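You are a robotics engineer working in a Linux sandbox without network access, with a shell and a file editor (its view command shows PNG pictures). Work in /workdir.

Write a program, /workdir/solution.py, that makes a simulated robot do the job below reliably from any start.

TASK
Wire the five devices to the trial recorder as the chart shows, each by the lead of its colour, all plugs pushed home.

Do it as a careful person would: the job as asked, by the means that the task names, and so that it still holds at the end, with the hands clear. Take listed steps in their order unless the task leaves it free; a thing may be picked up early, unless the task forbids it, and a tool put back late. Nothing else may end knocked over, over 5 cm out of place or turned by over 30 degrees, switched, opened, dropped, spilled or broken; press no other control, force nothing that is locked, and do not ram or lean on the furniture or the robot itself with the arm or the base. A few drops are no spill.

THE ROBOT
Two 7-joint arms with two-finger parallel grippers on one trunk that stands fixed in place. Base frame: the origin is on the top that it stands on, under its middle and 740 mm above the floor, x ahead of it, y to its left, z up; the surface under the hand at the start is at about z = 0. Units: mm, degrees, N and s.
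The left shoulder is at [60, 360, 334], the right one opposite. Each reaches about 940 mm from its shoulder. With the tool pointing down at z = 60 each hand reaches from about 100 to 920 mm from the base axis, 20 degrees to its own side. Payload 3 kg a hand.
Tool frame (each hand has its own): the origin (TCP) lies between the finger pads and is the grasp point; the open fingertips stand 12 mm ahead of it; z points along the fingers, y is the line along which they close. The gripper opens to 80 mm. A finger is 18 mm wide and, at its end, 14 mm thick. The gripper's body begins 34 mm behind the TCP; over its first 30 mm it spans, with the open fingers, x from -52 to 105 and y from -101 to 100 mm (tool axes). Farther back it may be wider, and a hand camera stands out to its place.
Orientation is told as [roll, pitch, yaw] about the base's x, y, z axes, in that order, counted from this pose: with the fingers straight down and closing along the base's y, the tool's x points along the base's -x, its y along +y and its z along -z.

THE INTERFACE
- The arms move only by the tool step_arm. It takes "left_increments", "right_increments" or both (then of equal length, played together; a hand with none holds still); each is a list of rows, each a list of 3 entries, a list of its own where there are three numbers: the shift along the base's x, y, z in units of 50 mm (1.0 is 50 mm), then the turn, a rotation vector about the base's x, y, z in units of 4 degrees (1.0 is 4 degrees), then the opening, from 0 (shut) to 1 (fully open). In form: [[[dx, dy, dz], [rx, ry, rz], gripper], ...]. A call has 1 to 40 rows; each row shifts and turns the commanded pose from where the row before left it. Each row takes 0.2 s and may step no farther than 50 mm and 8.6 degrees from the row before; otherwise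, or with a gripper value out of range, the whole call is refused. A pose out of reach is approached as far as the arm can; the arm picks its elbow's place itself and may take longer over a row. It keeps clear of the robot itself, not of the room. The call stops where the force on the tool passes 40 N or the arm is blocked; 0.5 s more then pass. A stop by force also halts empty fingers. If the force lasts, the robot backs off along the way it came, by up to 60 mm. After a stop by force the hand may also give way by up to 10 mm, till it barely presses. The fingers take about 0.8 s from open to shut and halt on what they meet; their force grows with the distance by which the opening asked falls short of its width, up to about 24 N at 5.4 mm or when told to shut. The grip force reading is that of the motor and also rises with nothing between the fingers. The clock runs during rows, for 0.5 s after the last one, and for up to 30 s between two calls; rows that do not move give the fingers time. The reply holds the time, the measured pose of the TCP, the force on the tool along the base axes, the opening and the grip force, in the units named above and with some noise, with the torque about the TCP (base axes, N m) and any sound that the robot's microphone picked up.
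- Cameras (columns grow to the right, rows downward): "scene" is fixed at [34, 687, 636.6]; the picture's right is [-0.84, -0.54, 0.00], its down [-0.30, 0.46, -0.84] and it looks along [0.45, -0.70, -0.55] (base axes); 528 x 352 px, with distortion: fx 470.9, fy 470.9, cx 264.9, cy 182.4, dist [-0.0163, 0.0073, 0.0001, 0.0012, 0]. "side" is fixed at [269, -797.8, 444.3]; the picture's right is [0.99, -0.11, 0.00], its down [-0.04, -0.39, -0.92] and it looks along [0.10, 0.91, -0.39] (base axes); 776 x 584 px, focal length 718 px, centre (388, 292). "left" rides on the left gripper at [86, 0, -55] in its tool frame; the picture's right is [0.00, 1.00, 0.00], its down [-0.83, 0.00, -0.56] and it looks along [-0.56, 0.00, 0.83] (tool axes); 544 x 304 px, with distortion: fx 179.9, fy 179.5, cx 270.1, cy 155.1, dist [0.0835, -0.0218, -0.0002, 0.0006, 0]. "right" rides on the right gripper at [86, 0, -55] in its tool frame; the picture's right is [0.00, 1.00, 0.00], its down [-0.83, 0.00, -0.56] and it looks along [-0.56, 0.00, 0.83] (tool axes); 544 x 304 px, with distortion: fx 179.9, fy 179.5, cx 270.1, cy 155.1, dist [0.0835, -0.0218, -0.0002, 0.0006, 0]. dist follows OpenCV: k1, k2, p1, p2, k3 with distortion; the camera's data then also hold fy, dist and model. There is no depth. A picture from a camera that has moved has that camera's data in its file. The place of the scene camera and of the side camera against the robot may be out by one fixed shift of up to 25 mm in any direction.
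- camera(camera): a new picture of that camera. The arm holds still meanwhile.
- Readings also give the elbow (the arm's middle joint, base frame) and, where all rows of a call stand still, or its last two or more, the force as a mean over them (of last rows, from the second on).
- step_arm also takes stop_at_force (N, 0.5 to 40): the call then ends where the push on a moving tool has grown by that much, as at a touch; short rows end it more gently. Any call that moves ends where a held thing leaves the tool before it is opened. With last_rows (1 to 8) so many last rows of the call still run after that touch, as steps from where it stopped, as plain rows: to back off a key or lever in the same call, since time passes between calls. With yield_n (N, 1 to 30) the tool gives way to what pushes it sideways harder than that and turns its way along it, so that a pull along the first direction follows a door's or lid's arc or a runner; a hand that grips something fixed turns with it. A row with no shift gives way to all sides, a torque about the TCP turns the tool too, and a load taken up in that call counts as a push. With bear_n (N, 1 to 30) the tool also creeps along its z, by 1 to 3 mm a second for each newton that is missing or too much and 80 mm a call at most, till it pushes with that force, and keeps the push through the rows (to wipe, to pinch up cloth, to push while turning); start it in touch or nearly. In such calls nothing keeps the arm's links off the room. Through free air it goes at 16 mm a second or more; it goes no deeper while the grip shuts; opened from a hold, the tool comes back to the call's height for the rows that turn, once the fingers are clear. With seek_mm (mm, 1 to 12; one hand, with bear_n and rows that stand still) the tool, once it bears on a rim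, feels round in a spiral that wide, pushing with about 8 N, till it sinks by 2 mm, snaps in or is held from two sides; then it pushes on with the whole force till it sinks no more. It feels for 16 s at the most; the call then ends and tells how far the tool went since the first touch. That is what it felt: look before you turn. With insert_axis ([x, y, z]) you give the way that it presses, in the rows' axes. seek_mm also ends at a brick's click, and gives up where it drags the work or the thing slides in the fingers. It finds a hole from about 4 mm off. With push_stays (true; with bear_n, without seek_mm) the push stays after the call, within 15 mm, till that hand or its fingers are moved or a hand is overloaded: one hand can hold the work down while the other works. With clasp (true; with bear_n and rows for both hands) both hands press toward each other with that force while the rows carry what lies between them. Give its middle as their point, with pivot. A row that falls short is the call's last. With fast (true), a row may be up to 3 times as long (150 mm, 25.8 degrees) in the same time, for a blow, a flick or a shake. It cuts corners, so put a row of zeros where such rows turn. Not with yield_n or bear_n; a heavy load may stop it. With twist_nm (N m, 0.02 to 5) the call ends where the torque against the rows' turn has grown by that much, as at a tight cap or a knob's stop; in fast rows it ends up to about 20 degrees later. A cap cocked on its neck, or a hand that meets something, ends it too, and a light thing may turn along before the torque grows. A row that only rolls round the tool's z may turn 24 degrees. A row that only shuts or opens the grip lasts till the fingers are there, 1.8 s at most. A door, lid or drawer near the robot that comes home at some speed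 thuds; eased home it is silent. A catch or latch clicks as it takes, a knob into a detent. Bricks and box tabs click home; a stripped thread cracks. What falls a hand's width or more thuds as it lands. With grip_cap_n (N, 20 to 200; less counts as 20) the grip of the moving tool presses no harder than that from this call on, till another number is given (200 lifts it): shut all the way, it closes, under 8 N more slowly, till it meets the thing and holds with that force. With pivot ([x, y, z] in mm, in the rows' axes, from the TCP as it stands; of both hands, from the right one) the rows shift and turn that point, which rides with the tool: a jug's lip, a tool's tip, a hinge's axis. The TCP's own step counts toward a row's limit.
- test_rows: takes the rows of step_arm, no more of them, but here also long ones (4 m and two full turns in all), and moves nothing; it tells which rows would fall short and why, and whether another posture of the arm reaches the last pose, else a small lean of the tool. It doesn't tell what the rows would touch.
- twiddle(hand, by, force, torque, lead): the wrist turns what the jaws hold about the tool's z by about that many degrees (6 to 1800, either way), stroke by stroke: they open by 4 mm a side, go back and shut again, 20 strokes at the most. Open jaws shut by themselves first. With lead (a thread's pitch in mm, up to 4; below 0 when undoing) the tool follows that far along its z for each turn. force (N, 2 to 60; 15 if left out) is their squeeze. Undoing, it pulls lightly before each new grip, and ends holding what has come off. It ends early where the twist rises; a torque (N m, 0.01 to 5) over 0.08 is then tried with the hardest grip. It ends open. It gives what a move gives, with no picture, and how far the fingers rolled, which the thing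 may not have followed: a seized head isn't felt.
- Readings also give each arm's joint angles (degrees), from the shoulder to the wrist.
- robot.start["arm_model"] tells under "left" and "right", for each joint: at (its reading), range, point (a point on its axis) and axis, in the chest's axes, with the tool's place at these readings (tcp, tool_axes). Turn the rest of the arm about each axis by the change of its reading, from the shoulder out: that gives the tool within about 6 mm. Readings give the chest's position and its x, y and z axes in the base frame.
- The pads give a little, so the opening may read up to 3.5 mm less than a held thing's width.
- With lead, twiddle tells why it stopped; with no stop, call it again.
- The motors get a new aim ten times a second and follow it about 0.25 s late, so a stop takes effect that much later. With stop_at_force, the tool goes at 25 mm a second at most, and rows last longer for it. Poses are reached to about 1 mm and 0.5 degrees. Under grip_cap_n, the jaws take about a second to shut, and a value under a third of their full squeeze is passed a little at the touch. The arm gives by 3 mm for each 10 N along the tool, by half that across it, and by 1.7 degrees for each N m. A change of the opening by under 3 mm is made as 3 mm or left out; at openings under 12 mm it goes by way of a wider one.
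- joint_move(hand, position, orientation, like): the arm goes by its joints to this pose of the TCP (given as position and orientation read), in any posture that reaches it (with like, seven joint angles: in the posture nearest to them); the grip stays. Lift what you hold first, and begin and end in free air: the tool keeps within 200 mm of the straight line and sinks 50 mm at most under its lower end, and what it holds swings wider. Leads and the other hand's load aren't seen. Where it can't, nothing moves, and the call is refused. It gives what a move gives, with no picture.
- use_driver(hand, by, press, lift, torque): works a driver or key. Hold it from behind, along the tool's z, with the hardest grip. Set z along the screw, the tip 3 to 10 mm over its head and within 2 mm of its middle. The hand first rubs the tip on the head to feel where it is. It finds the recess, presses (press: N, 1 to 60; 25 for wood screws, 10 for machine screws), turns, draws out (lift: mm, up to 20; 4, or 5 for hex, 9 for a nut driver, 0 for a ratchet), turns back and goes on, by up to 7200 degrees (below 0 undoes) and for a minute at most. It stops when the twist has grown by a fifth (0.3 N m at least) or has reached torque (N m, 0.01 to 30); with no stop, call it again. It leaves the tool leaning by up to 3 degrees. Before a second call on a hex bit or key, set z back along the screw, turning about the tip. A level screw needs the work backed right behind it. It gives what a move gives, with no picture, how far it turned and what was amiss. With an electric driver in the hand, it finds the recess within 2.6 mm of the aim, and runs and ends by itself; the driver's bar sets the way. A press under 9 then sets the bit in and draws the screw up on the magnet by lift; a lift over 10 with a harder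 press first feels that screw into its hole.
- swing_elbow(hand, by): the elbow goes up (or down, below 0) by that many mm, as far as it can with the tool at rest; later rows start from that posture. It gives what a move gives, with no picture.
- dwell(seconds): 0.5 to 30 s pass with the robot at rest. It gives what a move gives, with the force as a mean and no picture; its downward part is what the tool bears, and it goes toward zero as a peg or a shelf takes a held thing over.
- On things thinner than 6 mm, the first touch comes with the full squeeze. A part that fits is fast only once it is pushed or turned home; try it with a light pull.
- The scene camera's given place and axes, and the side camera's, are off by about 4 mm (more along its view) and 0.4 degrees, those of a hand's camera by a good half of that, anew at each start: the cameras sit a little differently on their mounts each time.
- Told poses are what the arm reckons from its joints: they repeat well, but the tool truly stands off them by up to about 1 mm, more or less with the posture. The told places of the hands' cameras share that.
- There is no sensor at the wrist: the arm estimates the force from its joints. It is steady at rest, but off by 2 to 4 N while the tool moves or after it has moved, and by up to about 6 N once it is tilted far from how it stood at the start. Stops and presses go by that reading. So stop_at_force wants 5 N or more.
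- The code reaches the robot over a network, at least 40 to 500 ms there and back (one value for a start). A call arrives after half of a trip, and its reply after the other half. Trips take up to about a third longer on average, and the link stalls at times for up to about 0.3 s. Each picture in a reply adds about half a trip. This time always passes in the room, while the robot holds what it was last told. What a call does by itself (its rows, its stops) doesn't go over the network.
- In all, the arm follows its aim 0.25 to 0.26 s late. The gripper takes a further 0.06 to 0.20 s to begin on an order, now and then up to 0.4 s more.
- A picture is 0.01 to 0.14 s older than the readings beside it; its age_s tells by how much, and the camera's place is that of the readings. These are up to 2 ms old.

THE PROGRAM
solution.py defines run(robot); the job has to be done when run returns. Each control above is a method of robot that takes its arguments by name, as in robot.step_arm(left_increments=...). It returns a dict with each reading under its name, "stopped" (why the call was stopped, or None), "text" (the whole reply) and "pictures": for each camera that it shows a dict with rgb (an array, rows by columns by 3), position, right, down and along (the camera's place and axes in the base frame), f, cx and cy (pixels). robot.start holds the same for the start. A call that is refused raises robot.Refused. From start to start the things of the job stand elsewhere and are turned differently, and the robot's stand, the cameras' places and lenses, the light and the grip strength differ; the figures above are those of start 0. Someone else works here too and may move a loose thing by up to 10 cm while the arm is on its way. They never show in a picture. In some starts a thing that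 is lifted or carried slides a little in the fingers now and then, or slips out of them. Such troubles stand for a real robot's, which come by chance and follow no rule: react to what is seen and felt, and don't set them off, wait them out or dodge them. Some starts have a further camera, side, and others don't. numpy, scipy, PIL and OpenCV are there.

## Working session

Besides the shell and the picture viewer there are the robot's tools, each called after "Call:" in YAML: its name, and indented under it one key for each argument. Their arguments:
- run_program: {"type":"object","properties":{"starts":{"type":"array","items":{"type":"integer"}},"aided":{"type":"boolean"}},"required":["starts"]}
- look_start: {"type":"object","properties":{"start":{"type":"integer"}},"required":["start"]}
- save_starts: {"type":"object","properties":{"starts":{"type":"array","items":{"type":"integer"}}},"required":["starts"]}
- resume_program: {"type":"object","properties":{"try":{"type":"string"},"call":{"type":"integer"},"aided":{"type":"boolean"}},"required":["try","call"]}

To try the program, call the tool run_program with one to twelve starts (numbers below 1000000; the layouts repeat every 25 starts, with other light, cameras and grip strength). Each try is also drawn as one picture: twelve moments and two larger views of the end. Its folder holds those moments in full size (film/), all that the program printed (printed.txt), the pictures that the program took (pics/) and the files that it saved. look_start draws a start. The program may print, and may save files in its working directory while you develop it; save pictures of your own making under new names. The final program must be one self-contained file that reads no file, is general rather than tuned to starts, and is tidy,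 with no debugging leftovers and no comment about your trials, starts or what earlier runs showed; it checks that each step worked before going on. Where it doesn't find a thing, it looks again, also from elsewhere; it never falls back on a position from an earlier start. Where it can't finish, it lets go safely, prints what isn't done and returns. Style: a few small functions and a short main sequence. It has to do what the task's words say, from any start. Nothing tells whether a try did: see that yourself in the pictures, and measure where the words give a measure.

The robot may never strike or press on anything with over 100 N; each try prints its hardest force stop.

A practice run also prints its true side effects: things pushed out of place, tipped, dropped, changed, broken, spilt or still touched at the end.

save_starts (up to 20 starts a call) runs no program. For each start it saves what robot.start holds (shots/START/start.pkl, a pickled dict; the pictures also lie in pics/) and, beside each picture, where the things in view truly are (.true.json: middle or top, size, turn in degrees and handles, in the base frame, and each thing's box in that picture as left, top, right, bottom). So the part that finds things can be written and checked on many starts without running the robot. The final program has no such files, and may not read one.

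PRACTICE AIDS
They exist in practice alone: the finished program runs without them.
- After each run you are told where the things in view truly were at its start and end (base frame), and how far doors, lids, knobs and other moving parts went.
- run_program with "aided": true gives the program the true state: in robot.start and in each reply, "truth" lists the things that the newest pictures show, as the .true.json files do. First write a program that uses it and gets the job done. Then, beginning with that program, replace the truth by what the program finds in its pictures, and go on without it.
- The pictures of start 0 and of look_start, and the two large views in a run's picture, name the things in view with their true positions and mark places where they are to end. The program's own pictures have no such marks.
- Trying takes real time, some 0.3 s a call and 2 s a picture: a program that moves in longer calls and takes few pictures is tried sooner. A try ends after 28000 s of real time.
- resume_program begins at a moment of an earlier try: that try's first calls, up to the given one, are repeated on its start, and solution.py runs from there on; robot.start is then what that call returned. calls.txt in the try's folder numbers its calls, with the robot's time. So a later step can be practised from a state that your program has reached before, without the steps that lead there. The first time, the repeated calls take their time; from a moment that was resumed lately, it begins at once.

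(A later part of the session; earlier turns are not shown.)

Call:
run_program:
  starts: [49,50,52,54,56,61,62,63,64,65,66,68]

```text
start 49: the program ran to its end; ended at 1460 s after 527 calls; force stops 0; side effects: none; picture: runs/028_start49/film.png
truly, at the start (base frame, mm): green lead middle [272.0, 152.0, 3.0]; green plug middle [392.0, 211.0, 8.0], turned -74.0 degrees; green plug middle [405.0, 165.0, 8.0], turned -74.0 degrees; blue lead middle [281.0, 265.0, 3.0]; blue plug middle [392.0, 324.0, 7.0], turned -72.0 degrees; blue plug middle [406.0, 279.0, 7.0], turned -73.0 degrees; orange lead middle [309.0, 68.0, 3.0]; orange plug middle [433.0, 83.0, 7.0], turned -94.0 degrees; orange plug middle [430.0, 35.0, 7.0], turned -94.0 degrees; red lead middle [200.0, -185.0, 3.0]; red plug middle [332.0, -208.0, 8.0], turned -110.0 degrees; red plug middle [315.0, -254.0, 8.0], turned -110.0 degrees; black lead middle [337.0, -61.0, 3.0]; black plug middle [460.0, -73.0, 6.0], turned -107.0 degrees; black plug middle [446.0, -119.0, 6.0], turned -107.0 degrees; wiring chart middle [737.0, 14.0, 173.0], turned -92.0 degrees
truly, at the end (base frame, mm): green lead middle [407.0, 202.0, 30.0]; green plug middle [504.0, 355.0, 35.0], turned -90.0 degrees; green plug middle [504.0, 48.0, 35.0], turned -91.0 degrees; blue lead middle [395.0, 127.0, 37.0]; blue plug middle [495.0, 270.0, 35.0], turned -90.0 degrees; blue plug middle [496.0, 0.0, 35.0], turned -90.0 degrees; orange lead middle [392.0, 114.0, 33.0]; orange plug middle [495.0, 185.0, 35.0], turned -90.0 degrees; orange plug middle [495.0, 96.0, 35.0], turned -90.0 degrees; red lead middle [375.0, -142.0, 16.0]; red plug middle [504.0, -96.0, 35.0], turned -89.0 degrees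; red plug middle [504.0, -195.0, 35.0], turned -90.0 degrees; black lead middle [395.0, -178.0, 18.0]; black plug middle [493.0, -48.0, 35.0], turned -90.0 degrees; black plug middle [493.0, -310.0, 35.0], turned -90.0 degrees; wiring chart middle [737.0, 14.0, 173.0], turned -92.0 degrees
cycles 22 calls 447 real 1643

start 50: the program ran to its end; ended at 1144 s after 507 calls; force stops 0; side effects: none; picture: runs/028_start50/film.png
truly, at the start (base frame, mm): green lead middle [236.0, 91.0, 3.0]; green plug middle [354.0, 154.0, 7.0], turned -71.0 degrees; green plug middle [368.0, 109.0, 8.0], turned -72.0 degrees; blue lead middle [336.0, 249.0, 3.0]; blue plug middle [461.0, 263.0, 7.0], turned -94.0 degrees; blue plug middle [457.0, 216.0, 7.0], turned -94.0 degrees; orange lead middle [350.0, 111.0, 3.0]; orange plug middle [474.0, 121.0, 7.0], turned -96.0 degrees; orange plug middle [470.0, 73.0, 7.0], turned -97.0 degrees; red lead middle [286.0, -201.0, 3.0]; red plug middle [409.0, -256.0, 8.0], turned -124.0 degrees; red plug middle [381.0, -296.0, 8.0], turned -124.0 degrees; black lead middle [356.0, -114.0, 3.0]; black plug middle [475.0, -148.0, 6.0], turned -117.0 degrees; black plug middle [453.0, -190.0, 6.0], turned -117.0 degrees; wiring chart middle [737.0, 15.0, 173.0], turned -89.0 degrees
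truly, at the end (base frame, mm): green lead middle [413.0, 197.0, 22.0]; green plug middle [504.0, 355.0, 35.0], turned -90.0 degrees; green plug middle [504.0, 48.0, 35.0], turned -90.0 degrees; blue lead middle [403.0, 151.0, 17.0]; blue plug middle [495.0, 270.0, 35.0], turned -90.0 degrees; blue plug middle [495.0, 0.0, 35.0], turned -90.0 degrees; orange lead middle [376.0, 150.0, 15.0]; orange plug middle [496.0, 185.0, 35.0], turned -90.0 degrees; orange plug middle [495.0, 96.0, 35.0], turned -90.0 degrees; red lead middle [375.0, -142.0, 16.0]; red plug middle [504.0, -96.0, 35.0], turned -90.0 degrees; red plug middle [504.0, -195.0, 35.0], turned -90.0 degrees; black lead middle [395.0, -179.0, 18.0]; black plug middle [493.0, -48.0, 35.0], turned -90.0 degrees; black plug middle [493.0, -310.0, 35.0], turned -90.0 degrees; wiring chart middle [737.0, 15.0, 173.0], turned -89.0 degrees
cycles 21 calls 428 real 1454

start 52: the program ran to its end; ended at 1203 s after 518 calls; force stops 0; side effects: none; picture: runs/028_start52/film.png
truly, at the start (base frame, mm): green lead middle [233.0, 70.0, 3.0]; green plug middle [367.0, 73.0, 8.0], turned -99.0 degrees; green plug middle [359.0, 26.0, 8.0], turned -99.0 degrees; blue lead middle [220.0, 153.0, 3.0]; blue plug middle [340.0, 187.0, 7.0], turned -85.0 degrees; blue plug middle [344.0, 139.0, 7.0], turned -85.0 degrees; orange lead middle [278.0, -101.0, 3.0]; orange plug middle [390.0, -46.0, 7.0], turned -75.0 degrees; orange plug middle [403.0, -92.0, 7.0], turned -75.0 degrees; red lead middle [294.0, -285.0, 3.0]; red plug middle [423.0, -323.0, 8.0], turned -117.0 degrees; red plug middle [401.0, -366.0, 8.0], turned -117.0 degrees; black lead middle [217.0, -205.0, 3.0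]; black plug middle [334.0, -165.0, 6.0], turned -82.0 degrees; black plug middle [341.0, -213.0, 6.0], turned -83.0 degrees; wiring chart middle [689.0, -65.0, 173.0], turned -90.0 degrees
truly, at the end (base frame, mm): green lead middle [359.0, 149.0, 19.0]; green plug middle [454.0, 305.0, 35.0], turned -90.0 degrees; green plug middle [454.0, -2.0, 35.0], turned -90.0 degrees; blue lead middle [350.0, 100.0, 16.0]; blue plug middle [446.0, 220.0, 35.0], turned -90.0 degrees; blue plug middle [446.0, -50.0, 35.0], turned -90.0 degrees; orange lead middle [325.0, 96.0, 17.0]; orange plug middle [446.0, 135.0, 35.0], turned -90.0 degrees; orange plug middle [446.0, 46.0, 35.0], turned -90.0 degrees; red lead middle [325.0, -199.0, 16.0]; red plug middle [454.0, -146.0, 35.0], turned -89.0 degrees; red plug middle [454.0, -245.0, 35.0], turned -91.0 degrees; black lead middle [344.0, -228.0, 20.0]; black plug middle [443.0, -98.0, 35.0], turned -90.0 degrees; black plug middle [443.0, -360.0, 35.0], turned -90.0 degrees; wiring chart middle [689.0, -65.0, 173.0], turned -90.0 degrees
cycles 22 calls 441 real 1491

start 54: the program ran to its end; ended at 1195 s after 487 calls; force stops 0; side effects: none; picture: runs/028_start54/film.png
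truly, at the start (base frame, mm): green lead middle [227.0, 18.0, 3.0]; green plug middle [341.0, 87.0, 8.0], turned -70.0 degrees; green plug middle [358.0, 42.0, 8.0], turned -70.0 degrees; blue lead middle [294.0, 295.0, 3.0]; blue plug middle [419.0, 287.0, 7.0], turned -104.0 degrees; blue plug middle [407.0, 241.0, 7.0], turned -104.0 degrees; orange lead middle [331.0, 5.0, 5.0]; orange plug middle [459.0, 12.0, 7.0], turned -107.0 degrees; orange plug middle [444.0, -33.0, 7.0], turned -107.0 degrees; red lead middle [353.0, -241.0, 3.0]; red plug middle [481.0, -285.0, 8.0], turned -123.0 degrees; red plug middle [455.0, -325.0, 8.0], turned -123.0 degrees; black lead middle [305.0, -140.0, 3.0]; black plug middle [421.0, -183.0, 6.0], turned -122.0 degrees; black plug middle [396.0, -223.0, 6.0], turned -122.0 degrees; wiring chart middle [730.0, -31.0, 173.0], turned -90.0 degrees
truly, at the end (base frame, mm): green lead middle [409.0, 150.0, 18.0]; green plug middle [504.0, 305.0, 35.0], turned -90.0 degrees; green plug middle [504.0, -2.0, 35.0], turned -90.0 degrees; blue lead middle [395.0, 85.0, 21.0]; blue plug middle [495.0, 220.0, 35.0], turned -90.0 degrees; blue plug middle [496.0, -50.0, 35.0], turned -90.0 degrees; orange lead middle [377.0, 75.0, 15.0]; orange plug middle [495.0, 135.0, 35.0], turned -90.0 degrees; orange plug middle [496.0, 46.0, 35.0], turned -90.0 degrees; red lead middle [375.0, -194.0, 16.0]; red plug middle [504.0, -146.0, 35.0], turned -90.0 degrees; red plug middle [504.0, -245.0, 35.0], turned -91.0 degrees; black lead middle [394.0, -228.0, 18.0]; black plug middle [493.0, -98.0, 35.0], turned -90.0 degrees; black plug middle [493.0, -360.0, 35.0], turned -90.0 degrees; wiring chart middle [730.0, -31.0, 173.0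], turned -90.0 degrees
cycles 20 calls 417 real 1318

start 56: the program ran to its end; ended at 1035 s after 438 calls; force stops 0; side effects: none; picture: runs/028_start56/film.png
truly, at the start (base frame, mm): green lead middle [186.0, 42.0, 3.0]; green plug middle [320.0, 55.0, 8.0], turned -95.0 degrees; green plug middle [315.0, 7.0, 8.0], turned -95.0 degrees; blue lead middle [349.0, 118.0, 3.0]; blue plug middle [451.0, 191.0, 7.0], turned -65.0 degrees; blue plug middle [471.0, 147.0, 7.0], turned -65.0 degrees; orange lead middle [311.0, 34.0, 5.0]; orange plug middle [432.0, 12.0, 7.0], turned -113.0 degrees; orange plug middle [413.0, -32.0, 7.0], turned -113.0 degrees; red lead middle [194.0, -212.0, 6.0]; red plug middle [327.0, -212.0, 8.0], turned -100.0 degrees; red plug middle [315.0, -272.0, 7.0], turned -115.0 degrees; black lead middle [268.0, -182.0, 3.0]; black plug middle [363.0, -106.0, 6.0], turned -67.0 degrees; black plug middle [391.0, -150.0, 6.0], turned -65.0 degrees; wiring chart middle [726.0, 17.0, 173.0], turned -89.0 degrees
truly, at the end (base frame, mm): green lead middle [407.0, 202.0, 23.0]; green plug middle [504.0, 355.0, 35.0], turned -90.0 degrees; green plug middle [504.0, 48.0, 35.0], turned -90.0 degrees; blue lead middle [396.0, 135.0, 18.0]; blue plug middle [496.0, 270.0, 35.0], turned -90.0 degrees; blue plug middle [496.0, 0.0, 35.0], turned -90.0 degrees; orange lead middle [376.0, 142.0, 15.0]; orange plug middle [495.0, 185.0, 35.0], turned -90.0 degrees; orange plug middle [496.0, 96.0, 35.0], turned -90.0 degrees; red lead middle [374.0, -143.0, 17.0]; red plug middle [504.0, -96.0, 35.0], turned -90.0 degrees; red plug middle [504.0, -195.0, 35.0], turned -91.0 degrees; black lead middle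 [395.0, -181.0, 17.0]; black plug middle [493.0, -48.0, 35.0], turned -90.0 degrees; black plug middle [493.0, -310.0, 35.0], turned -90.0 degrees; wiring chart middle [726.0, 17.0, 173.0], turned -89.0 degrees
cycles 17 calls 378 real 1279

start 61: the program ran to its end; ended at 1149 s after 497 calls; force stops 1, the hardest at 40 N; side effects: none; picture: runs/028_start61/film.png
truly, at the start (base frame, mm): green lead middle [312.0, 266.0, 4.0]; green plug middle [440.0, 247.0, 8.0], turned -114.0 degrees; green plug middle [430.0, 192.0, 8.0], turned -110.0 degrees; blue lead middle [358.0, 273.0, 4.0]; blue plug middle [455.0, 351.0, 7.0], turned -60.0 degrees; blue plug middle [478.0, 309.0, 7.0], turned -61.0 degrees; orange lead middle [305.0, 53.0, 3.0]; orange plug middle [413.0, 114.0, 7.0], turned -71.0 degrees; orange plug middle [430.0, 69.0, 7.0], turned -71.0 degrees; red lead middle [342.0, -169.0, 3.0]; red plug middle [469.0, -212.0, 8.0], turned -119.0 degrees; red plug middle [445.0, -254.0, 8.0], turned -119.0 degrees; black lead middle [243.0, -26.0, 3.0]; black plug middle [366.0, -11.0, 6.0], turned -93.0 degrees; black plug middle [362.0, -59.0, 6.0], turned -96.0 degrees; wiring chart middle [729.0, 43.0, 173.0], turned -91.0 degrees
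truly, at the end (base frame, mm): green lead middle [409.0, 250.0, 16.0]; green plug middle [504.0, 405.0, 35.0], turned -90.0 degrees; green plug middle [504.0, 98.0, 35.0], turned -90.0 degrees; blue lead middle [396.0, 186.0, 19.0]; blue plug middle [496.0, 320.0, 35.0], turned -90.0 degrees; blue plug middle [496.0, 50.0, 35.0], turned -90.0 degrees; orange lead middle [376.0, 186.0, 14.0]; orange plug middle [495.0, 235.0, 35.0], turned -90.0 degrees; orange plug middle [496.0, 146.0, 35.0], turned -90.0 degrees; red lead middle [375.0, -94.0, 15.0]; red plug middle [504.0, -46.0, 35.0], turned -90.0 degrees; red plug middle [504.0, -145.0, 35.0], turned -90.0 degrees; black lead middle [394.0, -129.0, 17.0]; black plug middle [493.0, 2.0, 34.0], turned -90.0 degrees; black plug middle [493.0, -260.0, 35.0], turned -90.0 degrees; wiring chart middle [729.0, 43.0, 173.0], turned -91.0 degrees
cycles 20 calls 420 real 1305

start 62: the program ran to its end; ended at 1075 s after 451 calls; force stops 0; side effects: none; picture: runs/028_start62/film.png
truly, at the start (base frame, mm): green lead middle [284.0, 162.0, 4.0]; green plug middle [414.0, 123.0, 8.0], turned -110.0 degrees; green plug middle [388.0, 83.0, 8.0], turned -116.0 degrees; blue lead middle [347.0, 194.0, 3.0]; blue plug middle [435.0, 282.0, 7.0], turned -55.0 degrees; blue plug middle [463.0, 243.0, 7.0], turned -56.0 degrees; orange lead middle [330.0, -57.0, 3.0]; orange plug middle [452.0, -42.0, 7.0], turned -91.0 degrees; orange plug middle [451.0, -90.0, 7.0], turned -91.0 degrees; red lead middle [252.0, -196.0, 3.0]; red plug middle [379.0, -239.0, 8.0], turned -119.0 degrees; red plug middle [356.0, -281.0, 8.0], turned -119.0 degrees; black lead middle [244.0, -49.0, 3.0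]; black plug middle [365.0, -75.0, 6.0], turned -114.0 degrees; black plug middle [345.0, -119.0, 6.0], turned -114.0 degrees; wiring chart middle [728.0, 11.0, 173.0], turned -89.0 degrees
truly, at the end (base frame, mm): green lead middle [408.0, 201.0, 16.0]; green plug middle [504.0, 355.0, 35.0], turned -89.0 degrees; green plug middle [504.0, 48.0, 35.0], turned -90.0 degrees; blue lead middle [397.0, 140.0, 21.0]; blue plug middle [496.0, 270.0, 35.0], turned -90.0 degrees; blue plug middle [496.0, 0.0, 35.0], turned -90.0 degrees; orange lead middle [376.0, 144.0, 15.0]; orange plug middle [495.0, 185.0, 35.0], turned -90.0 degrees; orange plug middle [495.0, 96.0, 35.0], turned -90.0 degrees; red lead middle [375.0, -144.0, 16.0]; red plug middle [504.0, -96.0, 35.0], turned -90.0 degrees; red plug middle [504.0, -195.0, 35.0], turned -90.0 degrees; black lead middle [395.0, -178.0, 18.0]; black plug middle [493.0, -48.0, 35.0], turned -90.0 degrees; black plug middle [494.0, -310.0, 35.0], turned -90.0 degrees; wiring chart middle [728.0, 11.0, 173.0], turned -89.0 degrees
cycles 18 calls 388 real 1253

start 63: the program ran to its end; ended at 1313 s after 555 calls; force stops 0; side effects: none; picture: runs/028_start63/film.png
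truly, at the start (base frame, mm): green lead middle [335.0, -44.0, 3.0]; green plug middle [455.0, 15.0, 8.0], turned -74.0 degrees; green plug middle [468.0, -31.0, 8.0], turned -74.0 degrees; blue lead middle [257.0, 95.0, 3.0]; blue plug middle [347.0, 183.0, 7.0], turned -57.0 degrees; blue plug middle [373.0, 143.0, 7.0], turned -57.0 degrees; orange lead middle [363.0, -199.0, 7.0]; orange plug middle [459.0, -122.0, 7.0], turned -63.0 degrees; orange plug middle [481.0, -165.0, 7.0], turned -63.0 degrees; red lead middle [266.0, -382.0, 3.0]; red plug middle [388.0, -328.0, 8.0], turned -76.0 degrees; red plug middle [400.0, -375.0, 8.0], turned -76.0 degrees; black lead middle [262.0, -195.0, 2.0]; black plug middle [382.0, -169.0, 6.0], turned -89.0 degrees; black plug middle [383.0, -217.0, 6.0], turned -89.0 degrees; wiring chart middle [740.0, -109.0, 173.0], turned -90.0 degrees
truly, at the end (base frame, mm): green lead middle [408.0, 102.0, 17.0]; green plug middle [504.0, 255.0, 35.0], turned -90.0 degrees; green plug middle [504.0, -52.0, 35.0], turned -91.0 degrees; blue lead middle [395.0, 35.0, 24.0]; blue plug middle [495.0, 170.0, 35.0], turned -90.0 degrees; blue plug middle [495.0, -100.0, 35.0], turned -90.0 degrees; orange lead middle [376.0, 35.0, 17.0]; orange plug middle [495.0, 85.0, 35.0], turned -90.0 degrees; orange plug middle [495.0, -4.0, 35.0], turned -90.0 degrees; red lead middle [399.0, -207.0, 16.0]; red plug middle [504.0, -196.0, 35.0], turned -90.0 degrees; red plug middle [504.0, -295.0, 35.0], turned -90.0 degrees; black lead middle [395.0, -278.0, 16.0]; black plug middle [493.0, -148.0, 35.0], turned -90.0 degrees; black plug middle [494.0, -410.0, 35.0], turned -90.0 degrees; wiring chart middle [740.0, -109.0, 173.0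], turned -90.0 degrees
cycles 25 calls 465 real 1544

start 64: the program ran to its end; ended at 1344 s after 605 calls; force stops 0; side effects: none; picture: runs/028_start64/film.png
truly, at the start (base frame, mm): green lead middle [311.0, 153.0, 3.0]; green plug middle [436.0, 201.0, 8.0], turned -79.0 degrees; green plug middle [444.0, 154.0, 8.0], turned -79.0 degrees; blue lead middle [310.0, 254.0, 3.0]; blue plug middle [403.0, 338.0, 7.0], turned -59.0 degrees; blue plug middle [428.0, 297.0, 7.0], turned -59.0 degrees; orange lead middle [343.0, -58.0, 3.0]; orange plug middle [454.0, -6.0, 7.0], turned -70.0 degrees; orange plug middle [470.0, -51.0, 7.0], turned -70.0 degrees; red lead middle [332.0, -245.0, 4.0]; red plug middle [458.0, -285.0, 7.0], turned -117.0 degrees; red plug middle [440.0, -327.0, 7.0], turned -122.0 degrees; black lead middle [282.0, -160.0, 3.0]; black plug middle [383.0, -88.0, 6.0], turned -65.0 degrees; black plug middle [401.0, -132.0, 6.0], turned -69.0 degrees; wiring chart middle [730.0, -77.0, 173.0], turned -90.0 degrees
truly, at the end (base frame, mm): green lead middle [408.0, 202.0, 17.0]; green plug middle [504.0, 355.0, 35.0], turned -90.0 degrees; green plug middle [504.0, 48.0, 35.0], turned -91.0 degrees; blue lead middle [398.0, 126.0, 22.0]; blue plug middle [496.0, 270.0, 35.0], turned -90.0 degrees; blue plug middle [495.0, 0.0, 35.0], turned -90.0 degrees; orange lead middle [375.0, 148.0, 16.0]; orange plug middle [496.0, 185.0, 35.0], turned -90.0 degrees; orange plug middle [496.0, 96.0, 35.0], turned -90.0 degrees; red lead middle [375.0, -142.0, 14.0]; red plug middle [504.0, -96.0, 35.0], turned -90.0 degrees; red plug middle [504.0, -195.0, 35.0], turned -91.0 degrees; black lead middle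 [400.0, -192.0, 21.0]; black plug middle [493.0, -48.0, 34.0], turned -90.0 degrees; black plug middle [493.0, -310.0, 35.0], turned -90.0 degrees; wiring chart middle [730.0, -77.0, 173.0], turned -90.0 degrees
cycles 25 calls 508 real 1577

start 65: the program ran to its end; ended at 1106 s after 421 calls; force stops 0; side effects: none; picture: runs/028_start65/film.png
truly, at the start (base frame, mm): green lead middle [357.0, 145.0, 5.0]; green plug middle [486.0, 103.0, 8.0], turned -124.0 degrees; green plug middle [460.0, 63.0, 8.0], turned -124.0 degrees; blue lead middle [225.0, 154.0, 3.0]; blue plug middle [309.0, 247.0, 7.0], turned -53.0 degrees; blue plug middle [338.0, 209.0, 7.0], turned -53.0 degrees; orange lead middle [341.0, -144.0, 3.0]; orange plug middle [448.0, -80.0, 7.0], turned -70.0 degrees; orange plug middle [465.0, -125.0, 7.0], turned -70.0 degrees; red lead middle [255.0, -275.0, 4.0]; red plug middle [380.0, -329.0, 7.0], turned -122.0 degrees; red plug middle [351.0, -365.0, 7.0], turned -119.0 degrees; black lead middle [271.0, -216.0, 3.0]; black plug middle [396.0, -205.0, 6.0], turned -92.0 degrees; black plug middle [387.0, -250.0, 6.0], turned -98.0 degrees; wiring chart middle [733.0, -45.0, 173.0], turned -92.0 degrees
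truly, at the end (base frame, mm): green lead middle [409.0, 151.0, 17.0]; green plug middle [504.0, 305.0, 35.0], turned -90.0 degrees; green plug middle [504.0, -2.0, 35.0], turned -90.0 degrees; blue lead middle [395.0, 85.0, 21.0]; blue plug middle [496.0, 220.0, 35.0], turned -90.0 degrees; blue plug middle [495.0, -50.0, 35.0], turned -90.0 degrees; orange lead middle [375.0, 92.0, 16.0]; orange plug middle [496.0, 135.0, 35.0], turned -90.0 degrees; orange plug middle [496.0, 46.0, 35.0], turned -90.0 degrees; red lead middle [382.0, -196.0, 16.0]; red plug middle [504.0, -245.0, 35.0], turned -91.0 degrees; red plug middle [504.0, -146.0, 35.0], turned -90.0 degrees; black lead middle [414.0, -214.0, 19.0]; black plug middle [493.0, -98.0, 35.0], turned -90.0 degrees; black plug middle [493.0, -360.0, 35.0], turned -91.0 degrees; wiring chart middle [733.0, -45.0, 173.0], turned -92.0 degrees
cycles 15 calls 359 real 1274

start 66: the program ran to its end; ended at 1297 s after 529 calls; force stops 0; side effects: none; picture: runs/028_start66/film.png
truly, at the start (base frame, mm): green lead middle [297.0, 117.0, 3.0]; green plug middle [431.0, 116.0, 8.0], turned -101.0 degrees; green plug middle [422.0, 69.0, 8.0], turned -101.0 degrees; blue lead middle [309.0, 184.0, 3.0]; blue plug middle [431.0, 215.0, 7.0], turned -86.0 degrees; blue plug middle [434.0, 167.0, 7.0], turned -86.0 degrees; orange lead middle [309.0, -20.0, 3.0]; orange plug middle [427.0, 21.0, 7.0], turned -82.0 degrees; orange plug middle [434.0, -26.0, 7.0], turned -82.0 degrees; red lead middle [303.0, -315.0, 3.0]; red plug middle [436.0, -335.0, 8.0], turned -109.0 degrees; red plug middle [420.0, -381.0, 8.0], turned -109.0 degrees; black lead middle [365.0, -169.0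, 3.0]; black plug middle [484.0, -199.0, 6.0], turned -116.0 degrees; black plug middle [464.0, -243.0, 6.0], turned -116.0 degrees; wiring chart middle [730.0, -104.0, 173.0], turned -92.0 degrees
truly, at the end (base frame, mm): green lead middle [406.0, 101.0, 22.0]; green plug middle [504.0, 255.0, 35.0], turned -90.0 degrees; green plug middle [504.0, -52.0, 35.0], turned -91.0 degrees; blue lead middle [396.0, 34.0, 20.0]; blue plug middle [496.0, 170.0, 35.0], turned -90.0 degrees; blue plug middle [496.0, -100.0, 35.0], turned -90.0 degrees; orange lead middle [375.0, 41.0, 14.0]; orange plug middle [496.0, 85.0, 35.0], turned -90.0 degrees; orange plug middle [496.0, -4.0, 35.0], turned -90.0 degrees; red lead middle [375.0, -247.0, 15.0]; red plug middle [504.0, -196.0, 35.0], turned -91.0 degrees; red plug middle [504.0, -295.0, 35.0], turned -90.0 degrees; black lead middle [395.0, -283.0, 21.0]; black plug middle [493.0, -148.0, 35.0], turned -90.0 degrees; black plug middle [494.0, -410.0, 35.0], turned -90.0 degrees; wiring chart middle [730.0, -104.0, 173.0], turned -92.0 degrees
cycles 21 calls 445 real 1513

start 68: the program ran to its end; ended at 1213 s after 556 calls; force stops 0; side effects: none; picture: runs/028_start68/film.png
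truly, at the start (base frame, mm): green lead middle [281.0, 179.0, 4.0]; green plug middle [413.0, 201.0, 7.0], turned -91.0 degrees; green plug middle [411.0, 153.0, 7.0], turned -93.0 degrees; blue lead middle [362.0, 282.0, 3.0]; blue plug middle [463.0, 357.0, 7.0], turned -65.0 degrees; blue plug middle [483.0, 314.0, 7.0], turned -64.0 degrees; orange lead middle [344.0, 103.0, 4.0]; orange plug middle [463.0, 63.0, 7.0], turned -115.0 degrees; orange plug middle [440.0, 21.0, 7.0], turned -121.0 degrees; red lead middle [288.0, -208.0, 4.0]; red plug middle [408.0, -264.0, 8.0], turned -128.0 degrees; red plug middle [382.0, -305.0, 8.0], turned -125.0 degrees; black lead middle [329.0, -229.0, 3.0]; black plug middle [420.0, -147.0, 6.0], turned -60.0 degrees; black plug middle [446.0, -189.0, 6.0], turned -60.0 degrees; wiring chart middle [733.0, 0.0, 173.0], turned -90.0 degrees
truly, at the end (base frame, mm): green lead middle [408.0, 203.0, 21.0]; green plug middle [504.0, 355.0, 35.0], turned -90.0 degrees; green plug middle [504.0, 48.0, 35.0], turned -90.0 degrees; blue lead middle [395.0, 134.0, 21.0]; blue plug middle [495.0, 270.0, 35.0], turned -89.0 degrees; blue plug middle [495.0, 0.0, 35.0], turned -90.0 degrees; orange lead middle [375.0, 142.0, 14.0]; orange plug middle [496.0, 185.0, 35.0], turned -90.0 degrees; orange plug middle [495.0, 96.0, 35.0], turned -90.0 degrees; red lead middle [397.0, -184.0, 18.0]; red plug middle [504.0, -96.0, 35.0], turned -90.0 degrees; red plug middle [504.0, -195.0, 35.0], turned -90.0 degrees; black lead middle [403.0, -168.0, 23.0]; black plug middle [493.0, -48.0, 35.0], turned -90.0 degrees; black plug middle [493.0, -310.0, 34.0], turned -90.0 degrees; wiring chart middle [733.0, 0.0, 173.0], turned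 -90.0 degrees
cycles 23 calls 468 real 1495
```

```bash
cd /workdir; ls; cat mk.sh; wc -l p1.py p2.py p3.py dev.py; python sm.py '028_start*' | cut -c1-260 | head -250
```

```text
base.py
cal1.py
cal2.py
cal3.py
cam.py
course.py
course2.py
dev.py
dv.py
e1.py
ed.py
exp.py
fk.py
ins.py
kin.py
lay.py
lays.py
mk.sh
mkres.sh
mont.py
old
old17
p1.py
p2.py
p3.py
pics
prog.py
res.py
rp.py
runs
shots
show.py
sm.py
solution.py
start0
t0.py
t1.py
t2.py
t3.py
t4.py
t5.py
t6.py
t7.py
t8.py
t9.py
top.py
v
views.pkl
x.py
#!/bin/bash
cd /workdir; cat p1.py p2.py p3.py > prog.py
if [ "$1" = final ]; then cp prog.py solution.py; else cat prog.py dev.py > solution.py; fi
python -c "import prog"
  317 p1.py
  435 p2.py
  247 p3.py
   71 dev.py
 1070 total
== runs/028_start49
  ok: p8:red(321,-204)>(402,-188) recSCREEN devSCREEN p17:gre(382,208)>(386,216) p20:gre(394,162)>(406,148) devHEAT recHEAT recSTOP devSTOP
p35 h6/6 r gre (384,215) y3 s0 l6 h54 c0 ~aside back44 w2.1 lay(314,220)
  ok: recCAM p41:gre(362,225)>(438,360)*
p44 h7/7 l blu (399,368) y88 s0 l10 h11 c1 ~devCAM w16.2 POP lay(422,420)
  ok: devCAM
p50 h7/7 l blu (452,77) y7 s0 l6 h54 c3 ~recCAM back26 w2.1 lay(418,44)
  ok: recCAM devMIC
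p59 h9/9 l gre (410,152) y-46 s0 l6 h74 c0 ~recMIC back94 w2.4 NOTAKE
p62 h9/9 r gre (346,217) y-62 s25 l6 h54 c0 ~recMIC back56 w2.1 lay(326,272)
  ok: recMIC
p68 h10/10 PdMIC PdCAM PdHEA PrHEA PrMIC PrCAM PrSCR PrSTO PdSTO PdSCR
p70 h10/10
== runs/028_start50
  ok: p8:red(400,-249)>(454,-236) devSCREEN
p14 h1/1 r bla (473,-152) y12 s0 l27 h16 c0 recSCREEN back13 w20.2 ok
  ok: recSTOP devSTOP p23:gre(358,105)>(330,36)* p26:ora(467,73)>(394,-16) p29:gre(343,147)>(414,164)* devCAM recCAM devMIC
p41 h7/7 r gre (375,59) y-82 s25 l6 h194 c4 ~recMIC back130 w2.9 !force(270,307,17) NOTAKE
p43 h7/7 l gre (373,147) y-65 s0 l10 h21 c298 recMIC !force(371,152,17) w13.4 ok
p46 h8/8 l ora (372,98) y-59 s0 l10 h16 c647 recHEAT w17.6 NOTAKE
p49 h7/8 PdCAM
  ok: p51:ora(450,160)>(422,168)~ devHEAT
p57 h9/9 l ora (370,95) y-51 s0 l6 h64 c8 ~recHEAT w2.9 lay(338,56)
  ok: recHEAT
p63 h10/10 PdMIC PdCAM PdHEA PrHEA PrMIC PrCAM PrSCR PrSTO PdSTO PdSCR
p65 h10/10
== runs/028_start52
  ok: p8:ora(387,-47)>(338,-60) p11:gre(349,27)>(274,-8) p14:ora(343,-55)>(298,-72) p17:ora(351,-35)>(342,-64)
p20 h0/0 r ora (349,-59) y7 s0 l6 h54 c0 ~aside w2.2 lay(258,-72)
  ok: devCAM recCAM devMIC recMIC p35:bla(333,-165)>(322,-120) p38:bla(339,-213)>(370,-204) recSTOP devSTOP devHEAT
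p50 h7/7 r ora (403,-82) y-39 s0 l6 h64 c0 ~recHEAT w2.6 lay(374,-88)
p53 h7/7 r ora (361,-104) y-55 s0 l6 h54 c0 ~recHEAT w2.2 lay(306,-24)
  ok: recHEAT devSCREEN recSCREEN
p65 h9/10 PdSCR
p67 h10/10 PdMIC PdCAM PdHEA PrHEA PrMIC PrCAM PrSCR PrSTO PdSTO PdSCR
p69 h10/10
== runs/028_start54
p8 h0/0 l red (446,-320) y-32 s0 l6 h64 c0 ~aside back23 w2.9 lay(342,-340)
  ok: recSCREEN devSCREEN p17:gre(331,82)>(330,180)
p20 h1/2 PrSCR
  ok: devHEAT p25:gre(350,38)>(418,80)* recHEAT recCAM devCAM recMIC
p40 h6/7 PrSCR
p42 h7/7 l gre (372,174) y42 s0 l10 h26 c380 devMIC back35 w13.7 ok
p45 h8/8 r red (453,-277) y-18 s0 l10 h16 c0 recSTOP back29 w13.7 ok
p48 h9/9 AIMFAIL l red (338,-374) yaw-70 hold21
p51 h9/9 AIMFAIL l red (338,-374) yaw-70 hold21
p54 h9/9 l red (339,-374) y-70 s0 l6 h54 c0 ~devSTOP w2.9 lay(302,-352)
  ok: devSTOP
p60 h10/10 PdMIC PdCAM PdHEA PrHEA PrMIC PrCAM PrSCR PrSTO PdSTO PdSCR
p62 h10/10
== runs/028_start56
  ok: p8:ora(429,12)>(438,92) devCAM recCAM devHEAT
p20 h3/3 views4 found10 l ora (411,-30) y-26 s0 l10 h16 c0 recHEAT w16.5 ok
  ok: p25:red(317,-210)>(406,-192) recSCREEN
p31 h5/5 r bla (432,-162) y-15 s0 l6 h114 c0 ~devSCREEN back93 w3.2 NOTAKE
p33 h5/5 r red (358,-177) y-50 s0 l10 h21 c0 ~aside back44 w13.8 lay(338,-72)
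  ok: devSCREEN recSTOP
p42 h7/7 l red (293,-223) y-80 s0 l16 h21 c0 devSTOP back44 w13.9 ok
p45 h8/8 l gre (319,38) y-5 s0 l6 h94 c0 ~recMIC back96 w3.2 NOTAKE
  ok: devMIC recMIC
p54 h10/10 PdMIC PdCAM PdHEA PrHEA PrMIC PrCAM PrSCR PrSTO PdSTO PdSCR
p56 h10/10
== runs/028_start61
  ok: p8:red(437,-249)>(422,-296) recSCREEN devSCREEN p17:ora(411,113)>(374,112) p20:blu(453,350)>(430,444) recMIC
p26 h3/3 l gre (437,262) y29 s0 l10 h26 c467 devMIC back40 w13.4 ok
  ok: devHEAT recHEAT recSTOP devSTOP* recCAM
p44 h9/9 l blu (428,357) y63 s0 l6 h104 c255 ~devCAM back70 !force(388,277,16) w2.9 NOTAKE
p47 h9/9 l blu (394,295) y63 s0 l22 h26 c612 devCAM !force(391,281,22) w6.6 NOTAKE
p50 h9/9 r blu (400,306) y61 s0 l6 h164 c17 ~devCAM back130 w2.6 !force(309,152,16) !force(307,152,27) NOTAKE
p52 h8/9 PrHEA
p54 h9/9 l blu (403,284) y71 s0 l22 h26 c819 devCAM w16.3 NOSNAP
p57 h9/10 SNAP PdCAM
p59 h10/10 PdMIC PdCAM PdHEA PrHEA PrMIC PrCAM PrSCR PrSTO PdSTO PdSCR
p61 h10/10
== runs/028_start62
  ok: p8:blu(434,281)>(422,388) recMIC devMIC devHEAT recHEAT p23:red(369,-233)>(406,-192) recSCREEN devSCREEN recSTOP devSTOP* recCAM
p41 h9/9 l blu (429,303) y57 s0 l6 h64 c240 ~devCAM w3.0 lay(426,232)
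  ok: p44:blu(411,251)>(422,212)~*
p47 h9/9 r blu (424,210) y15 s0 l6 h204 c0 ~devCAM back130 w2.6 !force(250,23,17) !force(241,25,63) NOTAKE
p49 h9/9 l blu (329,177) y53 s-50 l6 h104 c0 ~devCAM back84 w3.0 NOTAKE
p52 h9/9 r blu (283,100) y82 s0 l22 h26 c0 devCAM back25 w15.9 ok
p55 h10/10 PdMIC PdCAM PdHEA PrHEA PrMIC PrCAM PrSCR PrSTO PdSTO PdSCR
p57 h10/10
== runs/028_start63
  ok: p8:blu(371,141)>(302,108) recMIC devMIC
p17 h2/2 r ora (457,-123) y26 s0 l22 h26 c0 devHEAT w16.2 NOSNAP
p20 h2/3 SNAP PdHEA
p22 h3/3 r ora (477,-148) y-45 s25 l6 h64 c0 ~recHEAT w3.3 lay(422,-164)
  ok: recHEAT devCAM
p31 h5/5 r blu (314,97) y-19 s0 l10 h26 c0 recCAM back17 w16.2 ok
  ok: p34:bla(382,-218)>(382,-168)
p37 h6/6 l red (378,-331) y13 s-12 l16 h16 c0 recSTOP NOTAKE
p40 h6/6 l red (378,-331) y13 s-12 l16 h16 c0 recSTOP NOTAKE
  ok: p43:red(389,-377)>(418,-444)
p46 h6/6 l red (378,-330) y14 s-25 l6 h64 c0 ~aside NOTAKE
p49 h6/6 l red (378,-330) y14 s-50 l6 h54 c0 ~aside NOTAKE
  ok: devSCREEN recSCREEN devSTOP
p61 h9/9 l red (380,-331) y13 s0 l6 h84 c2 ~recSTOP back77 NOTAKE
p64 h9/9 r red (378,-330) y13 s0 l10 h11 c173 ~recSTOP !force(381,-330,31) NOTAKE
p67 h9/9 l red (390,-360) y-29 s0 l6 h204 c2 ~recSTOP back130 w3.3 !force(361,-153,16) !force(354,-154,74) NOTAKE
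p70 h9/9 l red (353,-333) y-72 s50 l6 h224 c38 ~recSTOP back130 w3.0 !force(362,-126,16) NOTAKE
  ok: recSTOP*
p76 h10/10 PdMIC PdCAM PdHEA PrHEA PrMIC PrCAM PrSCR PrSTO PdSTO PdSCR
p78 h10/10
== runs/028_start64
  ok: p8:blu(426,295)>(438,244) p11:blu(401,336)>(422,388) p14:blu(437,245)>(366,328) recMIC devMIC
p23 h2/2 l bla (381,-87) y25 s0 l6 h64 c58 ~aside back22 w2.3 lay(222,-108)
  ok: devHEAT recHEAT
p32 h4/4 r blu (368,325) y-2 s0 l10 h16 c0 recCAM NOTAKE
  ok: p35:red(429,-320)>(422,-348) recSTOP devSTOP recSCREEN
p47 h7/7 l bla (406,-102) y25 s0 l6 h154 c0 ~devSCREEN back130 w2.7 !force(209,-43,17) !force(201,-44,38) NOTAKE
p49 h7/7 r bla (338,-62) y37 s0 l6 h104 c0 ~devSCREEN back86 w2.9 NOTAKE NORISE(193.7,-77.2,157.7) NORISE(240.3,-84.2,184.6) NOSURVEY (409.6,189.8,279.4) (240.3,-84.2,184.6) NORISE(285.8,-87.6,198.4) NORISE(317.5,-91.4,214.9) NOSURVEY (410.7,190.1,279.4) (317.
p55 h5/7 PrMIC PdSTO
p57 h7/7 r bla (271,-102) y-35 s0 l10 h16 c0 devSCREEN back11 w20.0 ok
p60 h8/8 r blu (368,325) y-2 s0 l10 h16 c0 recCAM NOTAKE
p63 h8/8 r blu (367,324) y-2 s0 l10 h16 c0 recCAM NOTAKE
  ok: devCAM
p69 h9/9 r blu (459,286) y30 s0 l6 h154 c0 ~recCAM back130 w2.7 !force(229,200,18) !force(224,201,43) NOTAKE
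p71 h9/9 r blu (366,215) y-18 s0 l6 h54 c0 ~recCAM back47 w2.2 lay(298,232)
p74 h9/9 r blu (292,203) y-55 s12 l10 h16 c0 recCAM back14 w16.2 ok
p77 h10/10 PdMIC PdCAM PdHEA PrHEA PrMIC PrCAM PrSCR PrSTO PdSTO PdSCR
p79 h10/10
== runs/028_start65
  ok: recMIC devMIC devHEAT recHEAT
p20 h4/4 l red (370,-323) y-32 s0 l10 h16 c0 ~aside NOTAKE
p23 h4/4 l red (371,-323) y-32 s0 l6 h54 c0 ~aside w2.6 lay(294,-296)
p26 h4/4 views6 found9 r bla (394,-204) y-2 s0 l10 h16 c0 recSCREEN w20.2 ok
  ok: devSCREEN recCAM
p39 h7/7 r blu (313,236) y82 s0 l22 h26 c0 devCAM w16.3 NOSNAP
p42 h7/8 SNAP PdCAM
p44 h8/8 l red (301,-329) y-64 s12 l10 h26 c7 recSTOP back8 w13.9 ok
  ok: devSTOP
p50 h10/10 PdMIC PdCAM PdHEA PrHEA PrMIC PrCAM PrSCR PrSTO PdSTO PdSCR
p52 h10/10
== runs/028_start66
  ok: p8:gre(412,70)>(310,112) devHEAT recHEAT
p17 h2/2 r bla (484,-199) y-27 s0 l6 h64 c0 ~aside w2.9 lay(422,-160)
  ok: recSTOP devSTOP recSCREEN
p29 h5/5 l bla (460,-244) y-12 s0 l6 h184 c4 ~devSCREEN back130 w3.1 !force(243,-161,15) POP NOTAKE
  ok: recSCREEN
p34 h5/5 l bla (381,-229) y-38 s0 l6 h84 c8 ~devSCREEN back73 w3.0 NOTAKE
p37 h5/5 r bla (320,-191) y-46 s0 l10 h26 c0 devSCREEN back11 w20.2 ok
  ok: recCAM p43:blu(428,188)>(422,188)~
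p46 h7/7 r gre (316,104) y-1 s0 l6 h54 c127 ~aside back71 w3.0 lay(230,88)
p49 h7/7 l blu (400,174) y57 s0 l22 h26 c0 devCAM w16.3 NOSNAP
p52 h7/8 PdCAMFALSE
p54 h7/8 SNAP PdCAM
  ok: recMIC devMIC*
p62 h10/10 PdMIC PdCAM PdHEA PrHEA PrMIC PrCAM PrSCR PrSTO PdSTO PdSCR
p64 h10/10
== runs/028_start68
  ok: p8:red(399,-257)>(446,-232) recSCREEN devSCREEN p17:gre(403,201)>(414,220) p20:gre(401,152)>(410,148) devHEAT recHEAT recCAM
p32 h5/5 l blu (444,308) y55 s-28 l16 h16 c0 ~devCAM w16.3 THUD lay(422,280)
p35 h5/5 l blu (430,271) y58 s-12 l22 h26 c600 devCAM w16.2 NOSNAP
p38 h5/6 SNAP PdCAM
  ok: recMIC
p43 h7/7 r gre (417,219) y15 s0 l6 h84 c84 ~devMIC back97 w2.7 NOTAKE
p46 h7/7 l gre (300,219) y71 s0 l16 h16 c0 devMIC w13.6 ok NORISE(413.7,341.0,203.7) NORISE(407.8,341.1,232.6) NOSURVEY (407.8,341.1,232.6) (409.4,-189.5,279.9) NORISE(406.1,339.9,248.6) NORISE(407.7,339.8,264.8)
p50 h7/8 PrCAM
p52 h8/8 l red (389,-328) y-33 s0 l16 h21 c0 devSTOP NOTAKE
p55 h8/8 l red (389,-328) y-33 s0 l16 h21 c0 devSTOP NOTAKE
p58 h8/8 r red (464,-288) y-13 s0 l10 h26 c279 recSTOP back38 w13.4 POP ok
  ok: p61:bla(485,-180)>(422,-232) devSCREEN devSTOP
p70 h10/10 PdMIC PdCAM PdHEA PrHEA PrMIC PrCAM PrSCR PrSTO PdSTO PdSCR
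p72 h10/10
```

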